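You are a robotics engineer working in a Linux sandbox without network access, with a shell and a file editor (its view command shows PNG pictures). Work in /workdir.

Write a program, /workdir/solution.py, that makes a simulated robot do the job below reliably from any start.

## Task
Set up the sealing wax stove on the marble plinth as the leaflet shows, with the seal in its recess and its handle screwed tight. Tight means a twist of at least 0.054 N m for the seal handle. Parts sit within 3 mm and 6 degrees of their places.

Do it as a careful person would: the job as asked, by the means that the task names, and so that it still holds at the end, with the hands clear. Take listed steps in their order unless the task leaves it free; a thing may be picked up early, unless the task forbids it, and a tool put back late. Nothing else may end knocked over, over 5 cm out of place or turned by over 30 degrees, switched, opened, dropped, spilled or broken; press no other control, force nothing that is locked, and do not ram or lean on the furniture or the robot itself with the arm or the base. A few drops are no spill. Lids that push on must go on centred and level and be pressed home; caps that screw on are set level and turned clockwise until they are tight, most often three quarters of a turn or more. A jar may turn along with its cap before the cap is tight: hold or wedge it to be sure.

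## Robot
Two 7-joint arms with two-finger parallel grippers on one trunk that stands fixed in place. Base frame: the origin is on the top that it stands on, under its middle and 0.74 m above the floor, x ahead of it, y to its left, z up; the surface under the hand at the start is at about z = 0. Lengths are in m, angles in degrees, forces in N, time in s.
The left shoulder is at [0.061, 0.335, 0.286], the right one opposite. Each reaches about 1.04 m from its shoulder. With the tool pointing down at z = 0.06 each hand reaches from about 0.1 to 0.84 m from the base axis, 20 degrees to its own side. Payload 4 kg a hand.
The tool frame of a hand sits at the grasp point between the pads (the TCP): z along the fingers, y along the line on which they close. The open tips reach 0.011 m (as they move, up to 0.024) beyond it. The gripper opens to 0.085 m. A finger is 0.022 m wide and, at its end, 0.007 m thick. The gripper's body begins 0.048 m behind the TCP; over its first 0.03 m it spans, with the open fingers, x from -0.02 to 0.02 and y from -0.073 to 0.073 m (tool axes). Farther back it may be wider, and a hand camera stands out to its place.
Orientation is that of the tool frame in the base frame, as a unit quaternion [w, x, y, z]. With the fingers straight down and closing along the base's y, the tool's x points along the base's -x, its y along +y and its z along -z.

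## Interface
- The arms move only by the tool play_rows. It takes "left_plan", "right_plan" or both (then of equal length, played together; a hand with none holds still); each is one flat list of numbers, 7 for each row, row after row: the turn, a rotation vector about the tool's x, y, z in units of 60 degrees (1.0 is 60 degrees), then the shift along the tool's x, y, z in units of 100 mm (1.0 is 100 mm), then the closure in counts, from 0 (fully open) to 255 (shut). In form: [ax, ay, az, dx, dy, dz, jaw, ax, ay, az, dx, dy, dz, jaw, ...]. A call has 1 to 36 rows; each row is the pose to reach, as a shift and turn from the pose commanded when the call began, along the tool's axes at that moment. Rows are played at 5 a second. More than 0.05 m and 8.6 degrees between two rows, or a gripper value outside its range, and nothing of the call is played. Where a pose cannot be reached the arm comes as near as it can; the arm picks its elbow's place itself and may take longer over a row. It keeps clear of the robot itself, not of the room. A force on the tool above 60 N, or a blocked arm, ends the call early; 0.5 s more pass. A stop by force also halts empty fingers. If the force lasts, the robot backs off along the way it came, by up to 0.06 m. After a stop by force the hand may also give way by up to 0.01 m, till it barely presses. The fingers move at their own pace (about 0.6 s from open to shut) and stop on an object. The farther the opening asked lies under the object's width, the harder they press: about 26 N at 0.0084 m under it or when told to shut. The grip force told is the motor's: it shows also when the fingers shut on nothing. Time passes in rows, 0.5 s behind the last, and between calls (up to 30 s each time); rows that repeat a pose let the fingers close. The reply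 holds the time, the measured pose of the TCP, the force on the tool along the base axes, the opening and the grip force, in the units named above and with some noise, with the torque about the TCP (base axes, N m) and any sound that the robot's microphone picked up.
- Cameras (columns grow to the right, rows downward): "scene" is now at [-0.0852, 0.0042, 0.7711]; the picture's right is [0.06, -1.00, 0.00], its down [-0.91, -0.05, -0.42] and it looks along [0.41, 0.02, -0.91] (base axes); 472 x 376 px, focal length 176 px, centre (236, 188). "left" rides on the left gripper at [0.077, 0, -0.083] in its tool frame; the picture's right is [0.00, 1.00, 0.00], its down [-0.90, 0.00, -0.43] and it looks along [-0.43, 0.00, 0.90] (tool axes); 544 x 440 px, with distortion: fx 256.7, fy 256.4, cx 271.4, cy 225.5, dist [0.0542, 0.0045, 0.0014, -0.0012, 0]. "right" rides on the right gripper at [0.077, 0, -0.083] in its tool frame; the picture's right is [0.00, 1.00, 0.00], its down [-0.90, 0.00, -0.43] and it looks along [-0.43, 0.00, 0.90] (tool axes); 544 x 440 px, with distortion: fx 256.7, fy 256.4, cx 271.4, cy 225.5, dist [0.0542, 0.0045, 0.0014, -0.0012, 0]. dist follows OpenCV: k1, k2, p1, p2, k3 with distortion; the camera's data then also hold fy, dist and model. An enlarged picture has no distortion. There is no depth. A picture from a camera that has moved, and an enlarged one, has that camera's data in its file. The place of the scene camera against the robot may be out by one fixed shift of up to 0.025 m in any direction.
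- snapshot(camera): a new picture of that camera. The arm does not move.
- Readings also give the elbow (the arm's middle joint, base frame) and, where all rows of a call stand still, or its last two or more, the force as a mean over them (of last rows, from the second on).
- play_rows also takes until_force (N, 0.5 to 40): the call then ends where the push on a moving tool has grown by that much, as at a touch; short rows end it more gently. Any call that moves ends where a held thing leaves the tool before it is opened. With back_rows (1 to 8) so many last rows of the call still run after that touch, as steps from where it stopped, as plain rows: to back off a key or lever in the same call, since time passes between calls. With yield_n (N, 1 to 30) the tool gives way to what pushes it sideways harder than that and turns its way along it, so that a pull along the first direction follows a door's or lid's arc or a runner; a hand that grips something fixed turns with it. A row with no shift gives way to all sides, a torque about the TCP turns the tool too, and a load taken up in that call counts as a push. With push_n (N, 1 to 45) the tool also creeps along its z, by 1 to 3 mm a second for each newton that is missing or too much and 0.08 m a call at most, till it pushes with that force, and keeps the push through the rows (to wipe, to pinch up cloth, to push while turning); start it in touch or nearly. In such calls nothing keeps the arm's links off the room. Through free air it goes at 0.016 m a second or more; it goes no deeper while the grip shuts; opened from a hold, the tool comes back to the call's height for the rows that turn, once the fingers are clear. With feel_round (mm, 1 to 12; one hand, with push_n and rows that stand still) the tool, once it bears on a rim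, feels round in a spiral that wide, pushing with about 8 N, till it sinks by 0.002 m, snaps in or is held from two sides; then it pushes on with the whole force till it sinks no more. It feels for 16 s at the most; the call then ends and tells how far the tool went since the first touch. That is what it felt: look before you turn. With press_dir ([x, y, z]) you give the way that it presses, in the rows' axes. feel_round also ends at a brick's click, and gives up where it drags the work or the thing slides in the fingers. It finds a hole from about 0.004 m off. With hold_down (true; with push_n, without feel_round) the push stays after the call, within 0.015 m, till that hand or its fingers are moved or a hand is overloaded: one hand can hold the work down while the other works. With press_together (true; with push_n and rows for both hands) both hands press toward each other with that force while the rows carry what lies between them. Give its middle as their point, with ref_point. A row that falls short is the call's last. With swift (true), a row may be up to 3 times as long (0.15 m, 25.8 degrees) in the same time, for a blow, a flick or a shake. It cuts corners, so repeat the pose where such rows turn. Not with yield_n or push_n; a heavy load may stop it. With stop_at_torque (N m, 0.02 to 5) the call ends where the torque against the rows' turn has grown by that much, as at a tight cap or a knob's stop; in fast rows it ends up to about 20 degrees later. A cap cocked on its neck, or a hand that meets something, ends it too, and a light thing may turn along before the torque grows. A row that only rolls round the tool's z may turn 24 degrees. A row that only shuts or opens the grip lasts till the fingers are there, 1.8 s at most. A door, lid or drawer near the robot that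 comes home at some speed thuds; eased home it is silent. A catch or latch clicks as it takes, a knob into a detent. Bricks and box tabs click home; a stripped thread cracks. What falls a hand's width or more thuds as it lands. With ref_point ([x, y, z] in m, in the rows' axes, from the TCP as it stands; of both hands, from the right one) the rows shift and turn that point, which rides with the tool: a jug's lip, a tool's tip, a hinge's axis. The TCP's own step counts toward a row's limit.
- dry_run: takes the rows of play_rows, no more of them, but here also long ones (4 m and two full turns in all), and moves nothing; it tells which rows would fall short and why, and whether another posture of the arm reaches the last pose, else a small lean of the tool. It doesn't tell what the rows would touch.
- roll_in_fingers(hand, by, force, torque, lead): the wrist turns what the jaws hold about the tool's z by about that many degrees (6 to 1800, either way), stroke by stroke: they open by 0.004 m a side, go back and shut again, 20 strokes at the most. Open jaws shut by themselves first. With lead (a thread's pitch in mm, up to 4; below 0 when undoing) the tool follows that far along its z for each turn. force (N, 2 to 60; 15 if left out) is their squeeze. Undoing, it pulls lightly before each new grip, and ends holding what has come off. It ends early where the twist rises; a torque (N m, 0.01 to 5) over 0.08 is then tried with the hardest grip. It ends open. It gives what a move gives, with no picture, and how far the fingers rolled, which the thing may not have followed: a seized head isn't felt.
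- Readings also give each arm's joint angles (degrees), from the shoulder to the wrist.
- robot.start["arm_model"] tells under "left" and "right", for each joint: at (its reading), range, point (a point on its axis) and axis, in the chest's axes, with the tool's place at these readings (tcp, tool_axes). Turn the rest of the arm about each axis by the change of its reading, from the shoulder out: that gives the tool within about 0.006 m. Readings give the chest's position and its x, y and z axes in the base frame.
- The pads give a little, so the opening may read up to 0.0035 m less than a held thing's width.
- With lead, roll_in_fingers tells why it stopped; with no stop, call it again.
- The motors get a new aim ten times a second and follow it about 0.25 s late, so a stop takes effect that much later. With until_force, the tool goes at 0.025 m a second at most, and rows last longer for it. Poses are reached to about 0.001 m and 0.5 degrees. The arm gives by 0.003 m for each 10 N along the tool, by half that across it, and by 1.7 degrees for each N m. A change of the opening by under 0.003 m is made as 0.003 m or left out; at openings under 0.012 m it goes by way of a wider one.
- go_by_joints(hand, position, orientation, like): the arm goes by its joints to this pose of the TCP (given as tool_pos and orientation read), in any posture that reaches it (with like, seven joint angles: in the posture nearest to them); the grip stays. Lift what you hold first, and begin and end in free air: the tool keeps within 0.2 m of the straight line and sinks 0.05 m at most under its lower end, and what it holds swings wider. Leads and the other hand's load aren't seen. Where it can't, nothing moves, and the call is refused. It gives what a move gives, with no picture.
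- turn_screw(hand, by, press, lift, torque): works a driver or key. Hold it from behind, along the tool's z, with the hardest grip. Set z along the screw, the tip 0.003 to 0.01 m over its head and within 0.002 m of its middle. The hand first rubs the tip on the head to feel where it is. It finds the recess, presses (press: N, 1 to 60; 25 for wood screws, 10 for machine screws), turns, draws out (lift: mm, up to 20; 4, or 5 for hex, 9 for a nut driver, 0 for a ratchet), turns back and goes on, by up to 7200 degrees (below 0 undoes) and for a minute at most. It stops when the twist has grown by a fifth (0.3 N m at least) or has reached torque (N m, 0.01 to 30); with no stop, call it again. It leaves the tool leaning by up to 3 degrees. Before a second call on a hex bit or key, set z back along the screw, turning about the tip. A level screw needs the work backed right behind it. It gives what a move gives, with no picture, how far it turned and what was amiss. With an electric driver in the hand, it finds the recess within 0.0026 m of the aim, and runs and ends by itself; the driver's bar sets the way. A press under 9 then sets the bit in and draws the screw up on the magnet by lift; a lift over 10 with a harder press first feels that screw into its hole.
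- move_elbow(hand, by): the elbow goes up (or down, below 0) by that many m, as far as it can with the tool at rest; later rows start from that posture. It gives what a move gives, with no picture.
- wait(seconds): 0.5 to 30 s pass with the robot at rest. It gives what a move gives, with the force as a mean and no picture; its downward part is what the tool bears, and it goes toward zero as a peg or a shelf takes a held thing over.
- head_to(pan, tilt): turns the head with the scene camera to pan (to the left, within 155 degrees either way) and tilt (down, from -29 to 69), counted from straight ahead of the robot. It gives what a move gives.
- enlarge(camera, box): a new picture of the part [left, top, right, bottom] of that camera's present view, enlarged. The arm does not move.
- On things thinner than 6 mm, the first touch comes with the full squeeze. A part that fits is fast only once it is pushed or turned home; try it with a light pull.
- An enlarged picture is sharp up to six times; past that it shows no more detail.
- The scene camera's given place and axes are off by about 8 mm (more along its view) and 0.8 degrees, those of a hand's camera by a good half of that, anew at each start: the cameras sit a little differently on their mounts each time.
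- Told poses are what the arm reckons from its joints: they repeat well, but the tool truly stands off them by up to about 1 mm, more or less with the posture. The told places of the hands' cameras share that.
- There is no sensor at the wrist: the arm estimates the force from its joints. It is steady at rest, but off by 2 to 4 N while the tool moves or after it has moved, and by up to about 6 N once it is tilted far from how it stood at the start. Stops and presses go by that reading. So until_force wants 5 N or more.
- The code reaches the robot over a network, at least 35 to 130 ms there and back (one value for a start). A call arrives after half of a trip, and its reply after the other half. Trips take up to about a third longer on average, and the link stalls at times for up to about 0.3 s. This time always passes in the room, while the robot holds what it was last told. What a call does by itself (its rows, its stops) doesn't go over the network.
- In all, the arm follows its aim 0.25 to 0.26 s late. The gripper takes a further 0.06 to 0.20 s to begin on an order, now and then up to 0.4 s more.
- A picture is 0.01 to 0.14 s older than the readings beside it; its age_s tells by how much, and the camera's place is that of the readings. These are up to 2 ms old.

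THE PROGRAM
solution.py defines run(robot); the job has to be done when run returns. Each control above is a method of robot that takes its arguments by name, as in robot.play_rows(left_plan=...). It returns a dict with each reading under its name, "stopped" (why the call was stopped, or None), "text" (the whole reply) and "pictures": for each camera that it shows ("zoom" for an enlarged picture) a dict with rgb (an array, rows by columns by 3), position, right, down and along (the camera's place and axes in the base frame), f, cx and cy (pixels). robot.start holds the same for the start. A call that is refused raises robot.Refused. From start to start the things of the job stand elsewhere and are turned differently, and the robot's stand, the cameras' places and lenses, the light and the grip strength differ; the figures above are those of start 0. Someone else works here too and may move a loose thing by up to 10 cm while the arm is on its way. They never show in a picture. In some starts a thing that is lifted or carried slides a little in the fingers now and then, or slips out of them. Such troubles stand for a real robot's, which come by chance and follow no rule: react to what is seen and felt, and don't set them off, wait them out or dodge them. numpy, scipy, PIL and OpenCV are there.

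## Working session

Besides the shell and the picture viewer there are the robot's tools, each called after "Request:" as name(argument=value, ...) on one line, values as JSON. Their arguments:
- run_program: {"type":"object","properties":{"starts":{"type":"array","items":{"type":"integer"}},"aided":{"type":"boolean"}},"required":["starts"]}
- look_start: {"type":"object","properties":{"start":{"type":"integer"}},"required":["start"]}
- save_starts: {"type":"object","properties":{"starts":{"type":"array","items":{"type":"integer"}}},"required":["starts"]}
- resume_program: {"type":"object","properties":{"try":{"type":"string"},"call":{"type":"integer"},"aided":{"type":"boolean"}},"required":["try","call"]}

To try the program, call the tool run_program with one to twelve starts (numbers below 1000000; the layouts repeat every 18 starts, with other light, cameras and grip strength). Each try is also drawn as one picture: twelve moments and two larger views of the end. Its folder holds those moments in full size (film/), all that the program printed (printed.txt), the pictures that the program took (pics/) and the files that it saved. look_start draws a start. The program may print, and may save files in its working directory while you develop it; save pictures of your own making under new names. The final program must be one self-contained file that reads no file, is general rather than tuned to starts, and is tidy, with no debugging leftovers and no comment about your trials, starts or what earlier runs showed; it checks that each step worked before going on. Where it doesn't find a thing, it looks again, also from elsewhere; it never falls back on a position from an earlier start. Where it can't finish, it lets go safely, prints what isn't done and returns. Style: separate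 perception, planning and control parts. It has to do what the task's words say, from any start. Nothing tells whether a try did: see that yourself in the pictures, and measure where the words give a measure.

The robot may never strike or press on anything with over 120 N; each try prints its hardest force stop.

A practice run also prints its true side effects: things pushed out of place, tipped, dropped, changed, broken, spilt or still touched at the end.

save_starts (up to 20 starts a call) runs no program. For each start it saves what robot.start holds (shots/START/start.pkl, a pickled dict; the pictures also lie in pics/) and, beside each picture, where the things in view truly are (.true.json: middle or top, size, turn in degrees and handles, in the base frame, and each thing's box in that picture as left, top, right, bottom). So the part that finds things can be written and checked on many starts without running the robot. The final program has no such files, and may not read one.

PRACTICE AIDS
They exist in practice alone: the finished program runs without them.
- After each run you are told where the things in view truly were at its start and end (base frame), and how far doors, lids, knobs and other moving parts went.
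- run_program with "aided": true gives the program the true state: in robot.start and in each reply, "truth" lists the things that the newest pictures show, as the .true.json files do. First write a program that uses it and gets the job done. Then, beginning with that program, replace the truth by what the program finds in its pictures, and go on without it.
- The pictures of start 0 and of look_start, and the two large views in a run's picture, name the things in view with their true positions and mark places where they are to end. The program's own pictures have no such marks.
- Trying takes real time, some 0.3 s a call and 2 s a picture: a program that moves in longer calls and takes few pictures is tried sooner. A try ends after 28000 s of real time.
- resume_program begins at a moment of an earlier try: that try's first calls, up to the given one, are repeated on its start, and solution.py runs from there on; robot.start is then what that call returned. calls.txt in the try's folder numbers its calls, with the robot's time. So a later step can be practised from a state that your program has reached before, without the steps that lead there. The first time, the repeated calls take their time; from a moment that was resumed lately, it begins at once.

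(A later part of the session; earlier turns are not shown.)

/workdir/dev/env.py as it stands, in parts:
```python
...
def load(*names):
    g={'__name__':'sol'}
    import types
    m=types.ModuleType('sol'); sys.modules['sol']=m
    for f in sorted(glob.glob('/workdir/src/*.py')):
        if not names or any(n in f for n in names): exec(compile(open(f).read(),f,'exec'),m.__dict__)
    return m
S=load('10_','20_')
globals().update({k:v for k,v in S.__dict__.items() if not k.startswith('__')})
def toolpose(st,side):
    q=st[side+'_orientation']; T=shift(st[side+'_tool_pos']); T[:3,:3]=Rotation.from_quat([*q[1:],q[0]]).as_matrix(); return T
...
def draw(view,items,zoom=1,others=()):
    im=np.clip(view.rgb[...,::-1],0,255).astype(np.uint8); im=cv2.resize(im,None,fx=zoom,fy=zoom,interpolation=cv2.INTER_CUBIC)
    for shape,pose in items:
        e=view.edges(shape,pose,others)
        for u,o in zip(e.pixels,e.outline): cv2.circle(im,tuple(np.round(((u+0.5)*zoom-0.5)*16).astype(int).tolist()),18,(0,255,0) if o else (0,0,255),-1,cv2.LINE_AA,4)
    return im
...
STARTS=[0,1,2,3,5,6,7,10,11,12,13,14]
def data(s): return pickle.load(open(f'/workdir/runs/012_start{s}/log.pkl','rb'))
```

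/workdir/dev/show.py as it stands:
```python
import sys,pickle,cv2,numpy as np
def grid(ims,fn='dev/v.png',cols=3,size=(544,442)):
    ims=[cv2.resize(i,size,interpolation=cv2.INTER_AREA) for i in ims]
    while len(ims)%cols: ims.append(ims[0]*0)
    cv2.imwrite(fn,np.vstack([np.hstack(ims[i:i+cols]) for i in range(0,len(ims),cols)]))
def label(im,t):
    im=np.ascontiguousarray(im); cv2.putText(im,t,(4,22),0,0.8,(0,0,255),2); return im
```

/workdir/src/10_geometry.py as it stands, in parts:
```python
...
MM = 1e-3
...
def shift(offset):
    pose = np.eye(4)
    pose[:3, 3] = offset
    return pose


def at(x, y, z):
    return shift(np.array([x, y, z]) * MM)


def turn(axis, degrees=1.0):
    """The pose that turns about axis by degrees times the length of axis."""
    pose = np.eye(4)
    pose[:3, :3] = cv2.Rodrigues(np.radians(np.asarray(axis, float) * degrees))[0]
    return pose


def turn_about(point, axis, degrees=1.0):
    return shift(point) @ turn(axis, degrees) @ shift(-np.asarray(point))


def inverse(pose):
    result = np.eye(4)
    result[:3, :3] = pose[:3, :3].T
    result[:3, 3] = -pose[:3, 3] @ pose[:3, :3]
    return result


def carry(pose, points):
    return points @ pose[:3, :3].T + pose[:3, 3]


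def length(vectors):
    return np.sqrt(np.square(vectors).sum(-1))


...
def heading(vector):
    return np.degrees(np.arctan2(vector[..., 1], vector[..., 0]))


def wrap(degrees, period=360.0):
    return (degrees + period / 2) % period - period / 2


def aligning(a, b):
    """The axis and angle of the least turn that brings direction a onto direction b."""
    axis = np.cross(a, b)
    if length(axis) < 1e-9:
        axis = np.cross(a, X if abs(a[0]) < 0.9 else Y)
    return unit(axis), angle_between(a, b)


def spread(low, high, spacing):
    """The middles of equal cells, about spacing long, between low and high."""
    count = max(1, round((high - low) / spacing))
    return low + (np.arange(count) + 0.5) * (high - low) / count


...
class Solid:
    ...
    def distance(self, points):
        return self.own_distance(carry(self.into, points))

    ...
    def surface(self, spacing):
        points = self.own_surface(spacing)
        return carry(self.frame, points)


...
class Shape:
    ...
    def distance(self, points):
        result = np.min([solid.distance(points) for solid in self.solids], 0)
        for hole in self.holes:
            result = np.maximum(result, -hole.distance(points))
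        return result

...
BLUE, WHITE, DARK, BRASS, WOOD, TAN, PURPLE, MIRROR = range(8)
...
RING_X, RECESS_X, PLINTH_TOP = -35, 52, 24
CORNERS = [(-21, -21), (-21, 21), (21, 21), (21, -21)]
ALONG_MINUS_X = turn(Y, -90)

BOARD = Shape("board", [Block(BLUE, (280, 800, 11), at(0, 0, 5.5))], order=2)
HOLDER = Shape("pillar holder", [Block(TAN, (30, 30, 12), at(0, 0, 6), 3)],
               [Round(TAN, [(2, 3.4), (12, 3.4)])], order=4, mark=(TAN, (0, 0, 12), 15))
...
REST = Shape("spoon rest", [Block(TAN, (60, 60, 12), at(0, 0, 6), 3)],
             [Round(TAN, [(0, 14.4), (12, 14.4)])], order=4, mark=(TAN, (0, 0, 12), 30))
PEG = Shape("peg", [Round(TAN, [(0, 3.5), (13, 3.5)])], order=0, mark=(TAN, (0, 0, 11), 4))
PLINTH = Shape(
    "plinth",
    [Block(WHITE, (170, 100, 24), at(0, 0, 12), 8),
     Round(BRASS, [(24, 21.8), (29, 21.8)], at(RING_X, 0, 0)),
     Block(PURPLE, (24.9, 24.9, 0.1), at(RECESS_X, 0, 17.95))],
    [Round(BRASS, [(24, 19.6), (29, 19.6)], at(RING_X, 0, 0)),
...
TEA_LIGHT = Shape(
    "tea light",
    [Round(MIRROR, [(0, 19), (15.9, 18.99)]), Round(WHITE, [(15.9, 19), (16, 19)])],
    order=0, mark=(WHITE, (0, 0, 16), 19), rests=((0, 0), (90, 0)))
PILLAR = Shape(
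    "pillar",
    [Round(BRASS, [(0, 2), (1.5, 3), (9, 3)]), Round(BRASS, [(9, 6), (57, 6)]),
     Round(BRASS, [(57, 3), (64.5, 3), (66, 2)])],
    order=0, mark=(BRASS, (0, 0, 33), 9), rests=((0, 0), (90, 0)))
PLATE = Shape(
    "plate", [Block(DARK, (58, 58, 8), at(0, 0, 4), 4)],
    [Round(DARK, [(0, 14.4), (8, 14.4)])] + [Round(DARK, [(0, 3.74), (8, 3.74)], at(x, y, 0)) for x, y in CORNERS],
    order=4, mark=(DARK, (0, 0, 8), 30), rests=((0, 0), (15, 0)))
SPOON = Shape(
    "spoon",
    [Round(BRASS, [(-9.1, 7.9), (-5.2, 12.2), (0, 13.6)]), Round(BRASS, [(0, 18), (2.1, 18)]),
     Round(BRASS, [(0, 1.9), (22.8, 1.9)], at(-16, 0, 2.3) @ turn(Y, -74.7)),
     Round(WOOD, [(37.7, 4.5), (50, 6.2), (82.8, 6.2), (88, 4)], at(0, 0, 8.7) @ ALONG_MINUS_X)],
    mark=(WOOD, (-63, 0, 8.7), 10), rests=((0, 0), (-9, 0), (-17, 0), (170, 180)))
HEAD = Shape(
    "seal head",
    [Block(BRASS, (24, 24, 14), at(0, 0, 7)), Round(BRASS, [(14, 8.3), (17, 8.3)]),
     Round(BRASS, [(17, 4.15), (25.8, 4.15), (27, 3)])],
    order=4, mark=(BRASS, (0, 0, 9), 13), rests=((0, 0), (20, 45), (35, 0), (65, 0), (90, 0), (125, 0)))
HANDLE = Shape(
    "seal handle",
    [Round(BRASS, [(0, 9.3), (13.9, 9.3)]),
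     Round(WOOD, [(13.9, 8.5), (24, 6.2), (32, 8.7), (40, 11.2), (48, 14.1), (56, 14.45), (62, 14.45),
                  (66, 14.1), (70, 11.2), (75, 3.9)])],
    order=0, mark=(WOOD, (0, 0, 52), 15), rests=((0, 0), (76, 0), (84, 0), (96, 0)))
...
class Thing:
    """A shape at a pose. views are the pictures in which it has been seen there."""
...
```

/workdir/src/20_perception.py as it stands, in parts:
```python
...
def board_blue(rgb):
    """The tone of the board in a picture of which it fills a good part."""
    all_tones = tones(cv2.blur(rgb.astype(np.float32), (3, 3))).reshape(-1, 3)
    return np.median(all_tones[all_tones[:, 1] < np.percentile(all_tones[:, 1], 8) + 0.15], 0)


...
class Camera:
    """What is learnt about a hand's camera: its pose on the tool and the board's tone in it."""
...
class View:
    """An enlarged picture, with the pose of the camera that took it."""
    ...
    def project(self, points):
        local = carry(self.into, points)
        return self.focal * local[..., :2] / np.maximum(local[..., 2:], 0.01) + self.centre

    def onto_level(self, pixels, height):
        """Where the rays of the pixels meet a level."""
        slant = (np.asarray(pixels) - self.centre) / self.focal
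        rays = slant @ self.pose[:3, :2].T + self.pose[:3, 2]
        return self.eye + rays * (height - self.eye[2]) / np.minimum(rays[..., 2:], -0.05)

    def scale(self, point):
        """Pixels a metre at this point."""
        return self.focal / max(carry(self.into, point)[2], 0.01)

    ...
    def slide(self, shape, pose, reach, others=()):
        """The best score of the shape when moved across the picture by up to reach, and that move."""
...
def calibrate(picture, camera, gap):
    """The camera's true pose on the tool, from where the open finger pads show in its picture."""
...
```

View /workdir/dev/v.png

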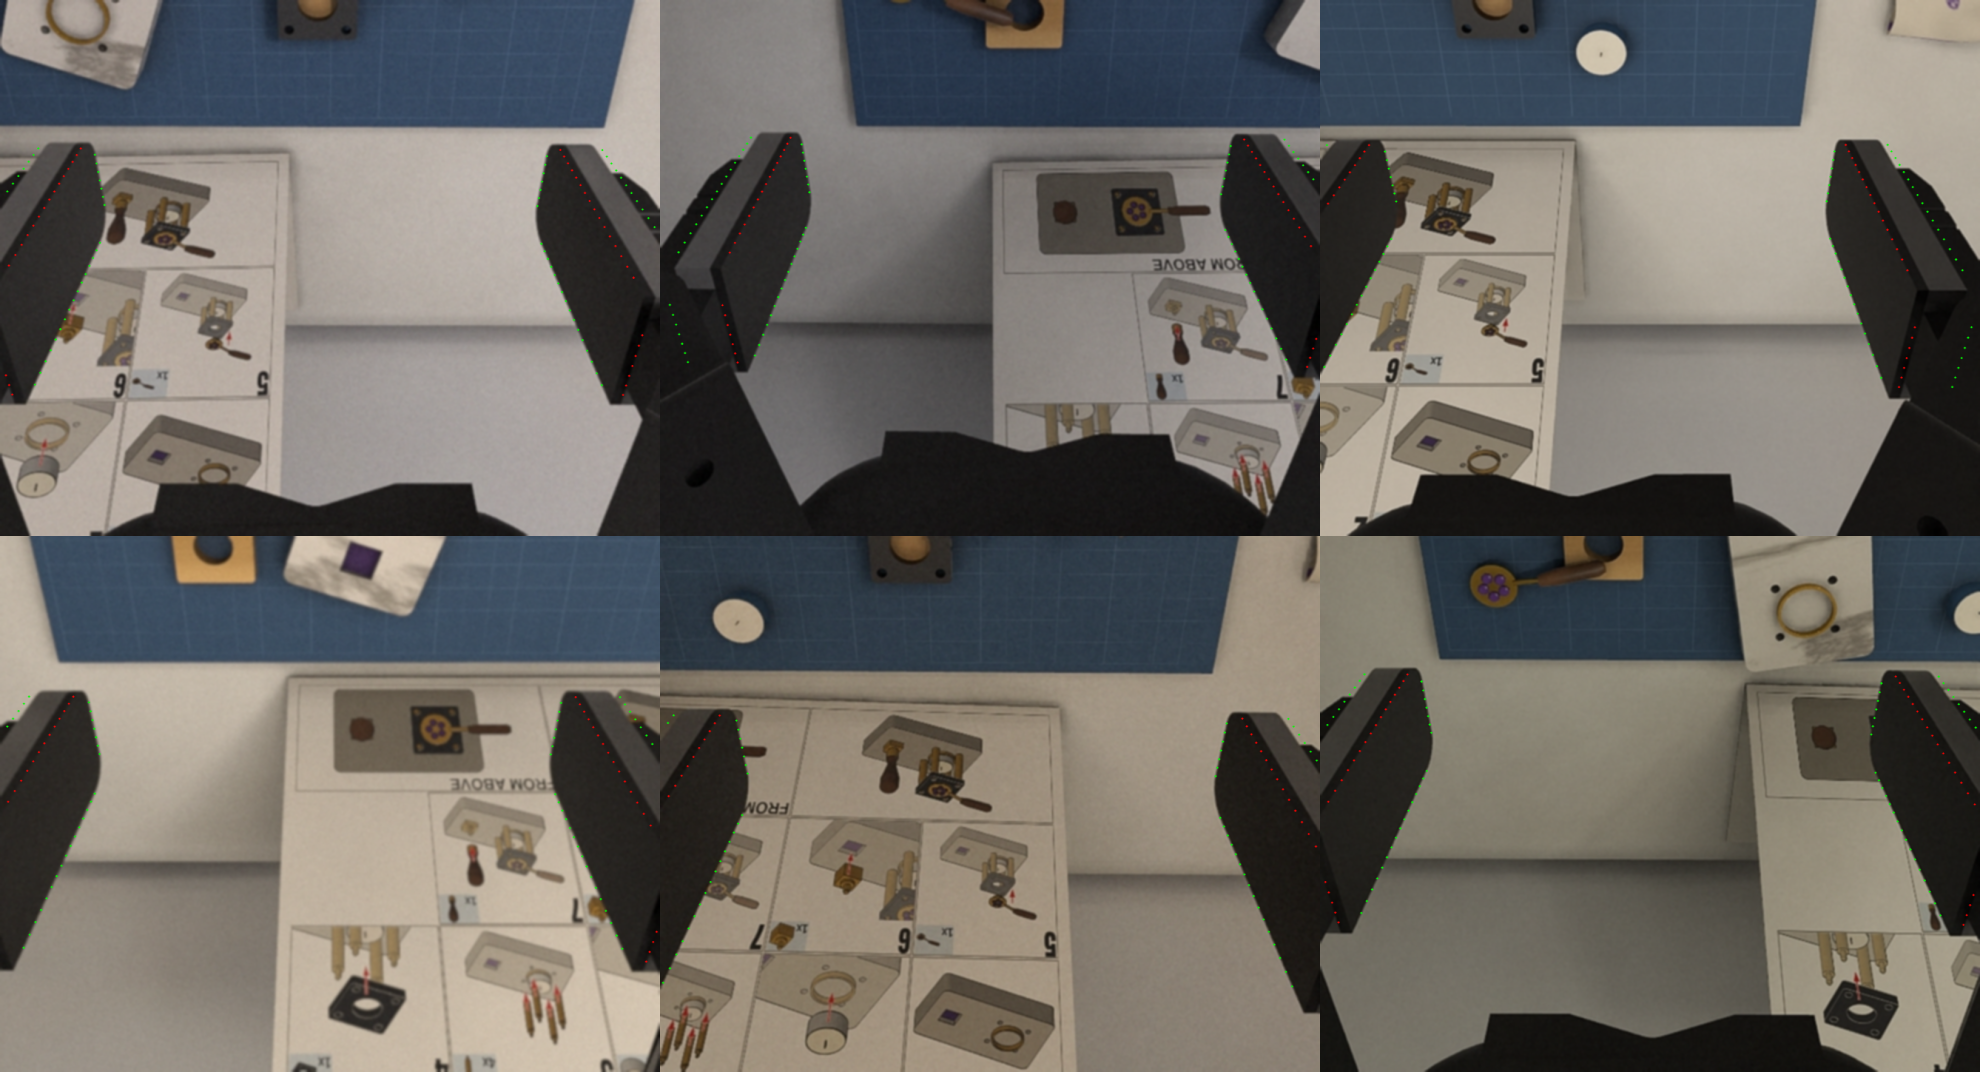

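```bash
cd /workdir; cat > src/25_scene.py <<'E'


class Scene:
    """What is known to be on the table, and how to find a thing among the rest."""

    def __init__(self, views):
        self.board = Thing(BOARD, self.find_board(views))
        self.things = []

    @staticmethod
    def find_board(views):
        points = []
        for view in views:
            blue = ((view.likeness(BLUE) > 0.5) * view.open).astype(np.uint8)
            rows, columns = np.nonzero(cv2.morphologyEx(blue, cv2.MORPH_OPEN, np.ones((15, 15))))
            points.append(view.onto_level(np.c_[columns, rows], BOARD_TOP))
        middle, size, angle = cv2.minAreaRect(np.vstack(points)[:, :2].astype(np.float32))
        guess = shift([*middle, 0]) @ turn(Z, wrap(angle + 90 * (size[0] > size[1]), 180))
        return fit(BOARD, guess, views, (30, 30, 0.5, 0.1, 0.1, 3)).pose

    def others(self, *left_out):
        return [thing for thing in self.things if thing not in left_out]

    def on_board(self, points, margin=0.0):
        local = carry(inverse(self.board.pose), points)
        return (abs(local[..., :2]) < BOARD.solids[0].half[:2] - margin).all(-1)

    def in_work_area(self, points):
        x, y, _ = np.moveaxis(carry(inverse(self.board.pose), points), -1, 0)
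        return (x > -0.32) & (x < 0.20) & (abs(y) < 0.50)

    def floor_under(self, point):
        """The height of the table, board or plinth at this place."""
        for thing in self.things:
            if thing.shape is PLINTH and thing.distance(np.array([*point[:2], 20 * MM])) < 0:
                return BOARD_TOP + PLINTH_TOP * MM
        return BOARD_TOP if self.on_board(point) else 0.0

    def patches(self, shape, view, others, count):
        """The pixels that look most like the shape's mark, and belong to none of the others."""
        colour, _, radius = shape.mark
        grid = np.stack(np.meshgrid(*map(np.arange, view.size)), -1)
        places = view.onto_level(grid, BOARD_TOP)
        free = view.open * (self.on_board(places, 3 * MM) if colour in (WHITE, DARK, TAN) else self.in_work_area(places))
        for other in others:
            for solid in other.shape.solids if other.shape is not PLINTH or colour == WHITE else []:
                corners = view.project(carry(other.pose, solid.surface(0.01)))
                cv2.fillConvexPoly(free, cv2.convexHull(corners.astype(np.int32)), 0)
        size = radius * MM * view.scale(places[tuple(view.size[::-1] // 2)])
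        likeness = view.likeness(colour) * free
        response = cv2.GaussianBlur(likeness, (0, 0), 0.6 * size) - cv2.GaussianBlur(likeness, (0, 0), 1.3 * size)
        peaks = (response >= cv2.dilate(response, np.ones((int(size) | 1,) * 2))) & (response > 0.06)
        return grid[peaks][np.argsort(-response[peaks])[:count]]

    def guesses(self, shape, view, pixel, rests, step):
        """The poses in which the shape may lie with its mark at this pixel."""
        mark = np.array(shape.mark[1]) * MM
        floor = self.floor_under(view.onto_level(pixel, 2 * BOARD_TOP)) if shape is not PLINTH else BOARD_TOP
        for tilt, spin in rests:
            rest = turn(Y, tilt) @ turn(Z, spin)
            height = floor + carry(rest, mark)[2] - carry(rest, shape.skin)[:, 2].min()
            period = 360 if tilt else 360 / shape.order if shape.order else step
            for yaw in spread(0, period, step):
                yield shift(view.onto_level(pixel, height)) @ turn(Z, yaw) @ rest @ shift(-mark)

    def spot(self, shape, views, others, rests=None, count=5):
        """Rough poses at which the shape may be, the likeliest first."""
        found = []
        for view in views:
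            for pixel in self.patches(shape, view, others, count):
                guesses = list(self.guesses(shape, view, pixel, rests or shape.rests, 20))
                slides = [view.slide(shape, guess, 0.35 * shape.radius) for guess in guesses]
                best = np.argmax([score for score, _ in slides])
                found.append((slides[best][0], shift(slides[best][1]) @ guesses[best]))
        distinct = []
        for score, pose in sorted(found, key=lambda entry: -entry[0]):
            middle = carry(pose, shape.middle)
            if all(length(middle - carry(other, shape.middle)) > shape.radius for _, other in distinct):
                distinct.append((score, pose))
        return distinct

    def recognise(self, shape, rough, views, others, rests=None):
        """How the shape lies near a rough pose, whichever way round, by enlarged views of that place."""
        pixel = views[-1].project(carry(rough, np.array(shape.mark[1]) * MM))
        guesses = list(self.guesses(shape, views[-1], pixel, rests or shape.rests, 12))
        reach = 6 * MM + 0.2 * shape.radius
        scores = [sum(view.slide(shape, guess, reach)[0] for view in views) for guess in guesses]
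        fits = [self.settle(shape, guesses[k], views, reach, others) for k in np.argsort(scores)[:-7:-1]]
        return max(fits, key=lambda found: np.mean(found.support))

    def settle(self, shape, guess, views, reach, others, level=False):
        """Fits a thing at rest: freely at first, then level and on its floor where it nearly is."""
        found = fit(shape, guess, views, (20, 20, 1, 0.2, 0.2, 15) if level else (20, 20, 6, 8, 8, 15), reach, others)
        if level:
            return found
        thing = Thing(shape, found.pose)
        axis, lean = aligning(found.pose[:3, 2], Z)
        if lean < 5:
            thing.pose = turn_about(thing.middle, axis, lean) @ thing.pose
        drop = min(FLOORS - thing.bottom, key=abs)
        if abs(drop) < 4 * MM:
            ray = thing.middle - views[-1].eye
            thing.pose = shift(ray * drop / min(ray[2], -0.5 * length(ray))) @ thing.pose
        slack = (20, 20, 0.7 if abs(drop) < 4 * MM else 6, *[0.2 if lean < 5 else 3] * 2, 10)
        return fit(shape, thing.pose, views, slack, 3 * MM, others)
E
python3 - <<'E'
import re
p='/workdir/src/10_geometry.py'; s=open(p).read()
s=s.replace('''ALONG_MINUS_X = turn(Y, -90)
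''','''BOARD_TOP = 11 * MM
FLOORS = np.array([0, 11, 23, 35]) * MM  # table, board, holders, plinth
''').replace("@ ALONG_MINUS_X","@ turn(Y, -90)")
open(p,'w').write(s)
p='/workdir/dev/env.py'; s=open(p).read()
s=s.replace("load('10_','20_')","load()")
s+='''
def setup(s):
    d=data(s); V={}
    for side in ('left','right'):
        E=[e for e in d['log'] if e['side']==side]
        cam=Camera(CAMERA_MOUNT,board_blue(E[0]['pic']['rgb']))
        cam.mount,q=calibrate(E[1]['pic'],cam,E[1]['st'][side+'_finger_gap'])
        for e in E: V.setdefault(e['name'],[]).append(View(e['pic'],cam,toolpose(e['st'],side),e['st'][side+'_finger_gap']))
    return d,V
'''
open(p,'w').write(s)
E
cat > dev/t2.py <<'E'
from env import *
ims=[]
NAMES={PLINTH:'marble plinth',TEA_LIGHT:'tea light',PLATE:'stove plate',SPOON:'melting spoon',HEAD:'square seal head',HANDLE:'seal handle'}
for s in [int(a) for a in sys.argv[1:]] or STARTS:
    d,V=setup(s); W=V['wide']; t0=time.time()
    sc=Scene(W); tr=d['truth']
    line=f"{s} board {(sc.board.pose[:2,3]-tr['blue project board']['centre'][:2])/MM} {heading(sc.board.pose[:3,0]):.1f}"
    for shape,n,rests in ((PLINTH,1,None),(REST,1,None),(HOLDER,4,None),(PLATE,1,((0,0),)),(TEA_LIGHT,1,((0,0),)),(SPOON,1,((0,0),(-12,0))),(HANDLE,1,((84,0),)),(HEAD,1,((0,0),(35,0),(90,0),(125,0))),(PEG,1,None)):
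        t=time.time(); c=sc.spot(shape,W,sc.things,rests,count=5+n); t=time.time()-t
        line+=f" | {shape.name[-6:]} {[round(float(x[0]),2) for x in c[:n+1]]}"
        for score,pose in c[:n]:
            th=Thing(shape,pose)
            if shape in NAMES:
                line+=f" e{length(th.middle[:2]-tr[NAMES[shape]]['centre'][:2])/MM:.0f}"
            if shape in (HOLDER,REST,PLINTH): th.pose=sc.settle(shape,pose,[max(W,key=lambda v:-abs(v.eye[1]-pose[1,3]))],0.003,[],level=True).pose
            sc.things.append(th)
            if shape is HOLDER: sc.things.append(Thing(PILLAR,th.pose@at(0,0,3)))
        line+=f" {t:.1f}s"
    print(line)
    ims+=[draw(v,[(t.shape,t.pose) for t in sc.things+[sc.board]]) for v in W]
grid(ims[:12],cols=4,size=(490,398))
E
python3 dev/t2.py
```

```text
0 board [0.21 1.59] 0.0 | plinth [0.46, 0.14] e6 0.5s | n rest [0.56, 0.16] 0.2s | holder [0.54, 0.49, 0.46, 0.43, 0.29] 0.1s | plate [0.51, 0.18] e3 0.2s |  light [0.77, 0.33] e1 0.1s | spoon [0.75, 0.58] e2 0.8s | handle [0.68] e4 0.1s | l head [0.65, 0.26] e6 0.3s | peg [0.52, 0.4] 0.1s
1 board [0.17 0.4 ] 0.1 | plinth [0.47, 0.12] e7 0.5s | n rest [0.51, 0.17] 0.1s | holder [0.61, 0.56, 0.52, 0.49, 0.31] 0.1s | plate [0.52, 0.2] e3 0.2s |  light [0.65] e1 0.1s | spoon [0.35, 0.18] e172 0.3s | handle [0.52, 0.18] e2 0.1s | l head [0.72, 0.41] e5 0.7s | peg [0.45, 0.32] 0.0s
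2 board [-1.02  1.5 ] 0.1 | plinth [0.53, 0.11] e1 0.5s | n rest [0.62, 0.16] 0.1s | holder [0.6, 0.54, 0.52, 0.43, 0.35] 0.1s | plate [0.51, 0.32] e2 0.2s |  light [0.47] e2 0.1s | spoon [0.63, 0.36] e1 0.6s | handle [0.53] e1 0.1s | l head [0.59, 0.45] e6 0.4s | peg [0.5, 0.37] 0.0s
3 board [-1.6  -0.09] -0.0 | plinth [0.61, 0.17] e4 0.5s | n rest [0.6, 0.16] 0.1s | holder [0.58, 0.56, 0.52, 0.5, 0.22] 0.1s | plate [0.51, 0.35] e7 0.2s |  light [0.79] e3 0.1s | spoon [0.46, 0.37] e2 0.5s | handle [0.84, 0.29] e1 0.1s | l head [0.55, 0.26] e5 0.4s | peg [0.63, 0.35] 0.0s
5 board [-2.6  -0.87] 0.0 | plinth [0.48] e4 0.4s | n rest [0.56, 0.16] 0.1s | holder [0.63, 0.61, 0.53, 0.51, 0.28] 0.1s | plate [0.5, 0.24] e3 0.1s |  light [0.77] e2 0.1s | spoon [0.58, 0.49] e363 0.6s | handle [0.57, 0.26] e3 0.2s | l head [0.61, 0.38] e4 0.3s | peg [0.52, 0.27] 0.0s
6 board [-0.86  0.08] -0.1 | plinth [0.61] e25 0.4s | n rest [0.59, 0.16] 0.1s | holder [0.61, 0.51, 0.49, 0.46, 0.21] 0.1s | plate [0.53, 0.16] e6 0.1s |  light [0.78, 0.34] e1 0.1s | spoon [0.5, 0.38] e4 0.6s | handle [0.5, 0.29] e3 0.1s | l head [0.62, 0.33] e5 0.7s | peg [0.6, 0.41] 0.0s
7 board [ 0.23 -0.67] 0.2 | plinth [0.64, 0.13] e4 0.5s | n rest [0.62, 0.15] 0.1s | holder [0.63, 0.58, 0.55, 0.54, 0.29] 0.1s | plate [0.53, 0.23] e6 0.1s |  light [0.71] e1 0.1s | spoon [0.55, 0.33] e2 0.4s | handle [0.46] e1 0.1s | l head [0.64, 0.46] e3 0.5s | peg [0.59, 0.42] 0.0s
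10 board [-0.82  0.28] -0.1 | plinth [0.44, 0.12] e5 0.5s | n rest [0.55, 0.16] 0.1s | holder [0.61, 0.58, 0.56, 0.47, 0.27] 0.1s | plate [0.53, 0.36] e6 0.2s |  light [0.78, 0.16] e2 0.1s | spoon [0.63, 0.32] e2 0.5s | handle [0.6] e3 0.1s | l head [0.74, 0.34] e3 0.3s | peg [0.58, 0.38] 0.0s
11 board [ 1.32 -1.44] -0.2 | plinth [0.72] e3 0.4s | n rest [0.65, 0.16] 0.1s | holder [0.52, 0.49, 0.47, 0.44, 0.31] 0.1s | plate [0.5, 0.17] e4 0.1s |  light [0.79, 0.21] e1 0.1s | spoon [0.7, 0.34] e6 0.5s | handle [0.49] e2 0.1s | l head [0.51, 0.35] e9 0.6s | peg [0.58, 0.42] 0.0s
12 board [-2.31  0.5 ] 0.0 | plinth [0.45, 0.12] e6 0.4s | n rest [0.62, 0.14] 0.1s | holder [0.57, 0.52, 0.51, 0.5, 0.28] 0.1s | plate [0.53, 0.15] e4 0.1s |  light [0.81] e2 0.1s | spoon [0.43, 0.42] e5 0.6s | handle [0.48] e3 0.1s | l head [0.46, 0.38] e3 0.6s | peg [0.52, 0.2] 0.0s
13 board [-1.47  0.68] -0.0 | plinth [0.57] e5 0.4s | n rest [0.52, 0.15] 0.1s | holder [0.52, 0.5, 0.49, 0.43, 0.27] 0.1s | plate [0.52, 0.36] e4 0.1s |  light [0.79] e0 0.1s | spoon [0.5, 0.33] e3 0.7s | handle [0.58] e0 0.1s | l head [0.58, 0.41] e2 0.7s | peg [0.58, 0.4] 0.0s
14 board [-1.92  0.81] 0.0 | plinth [0.61, 0.14] e2 0.4s | n rest [0.6, 0.15] 0.1s | holder [0.5, 0.47, 0.47, 0.42, 0.26] 0.1s | plate [0.51, 0.19] e3 0.1s |  light [0.64] e1 0.1s | spoon [0.47, 0.42] e132 0.6s | handle [0.71, 0.26] e3 0.1s | l head [0.72, 0.34] e6 0.6s | peg [0.51, 0.3] 0.0s
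```

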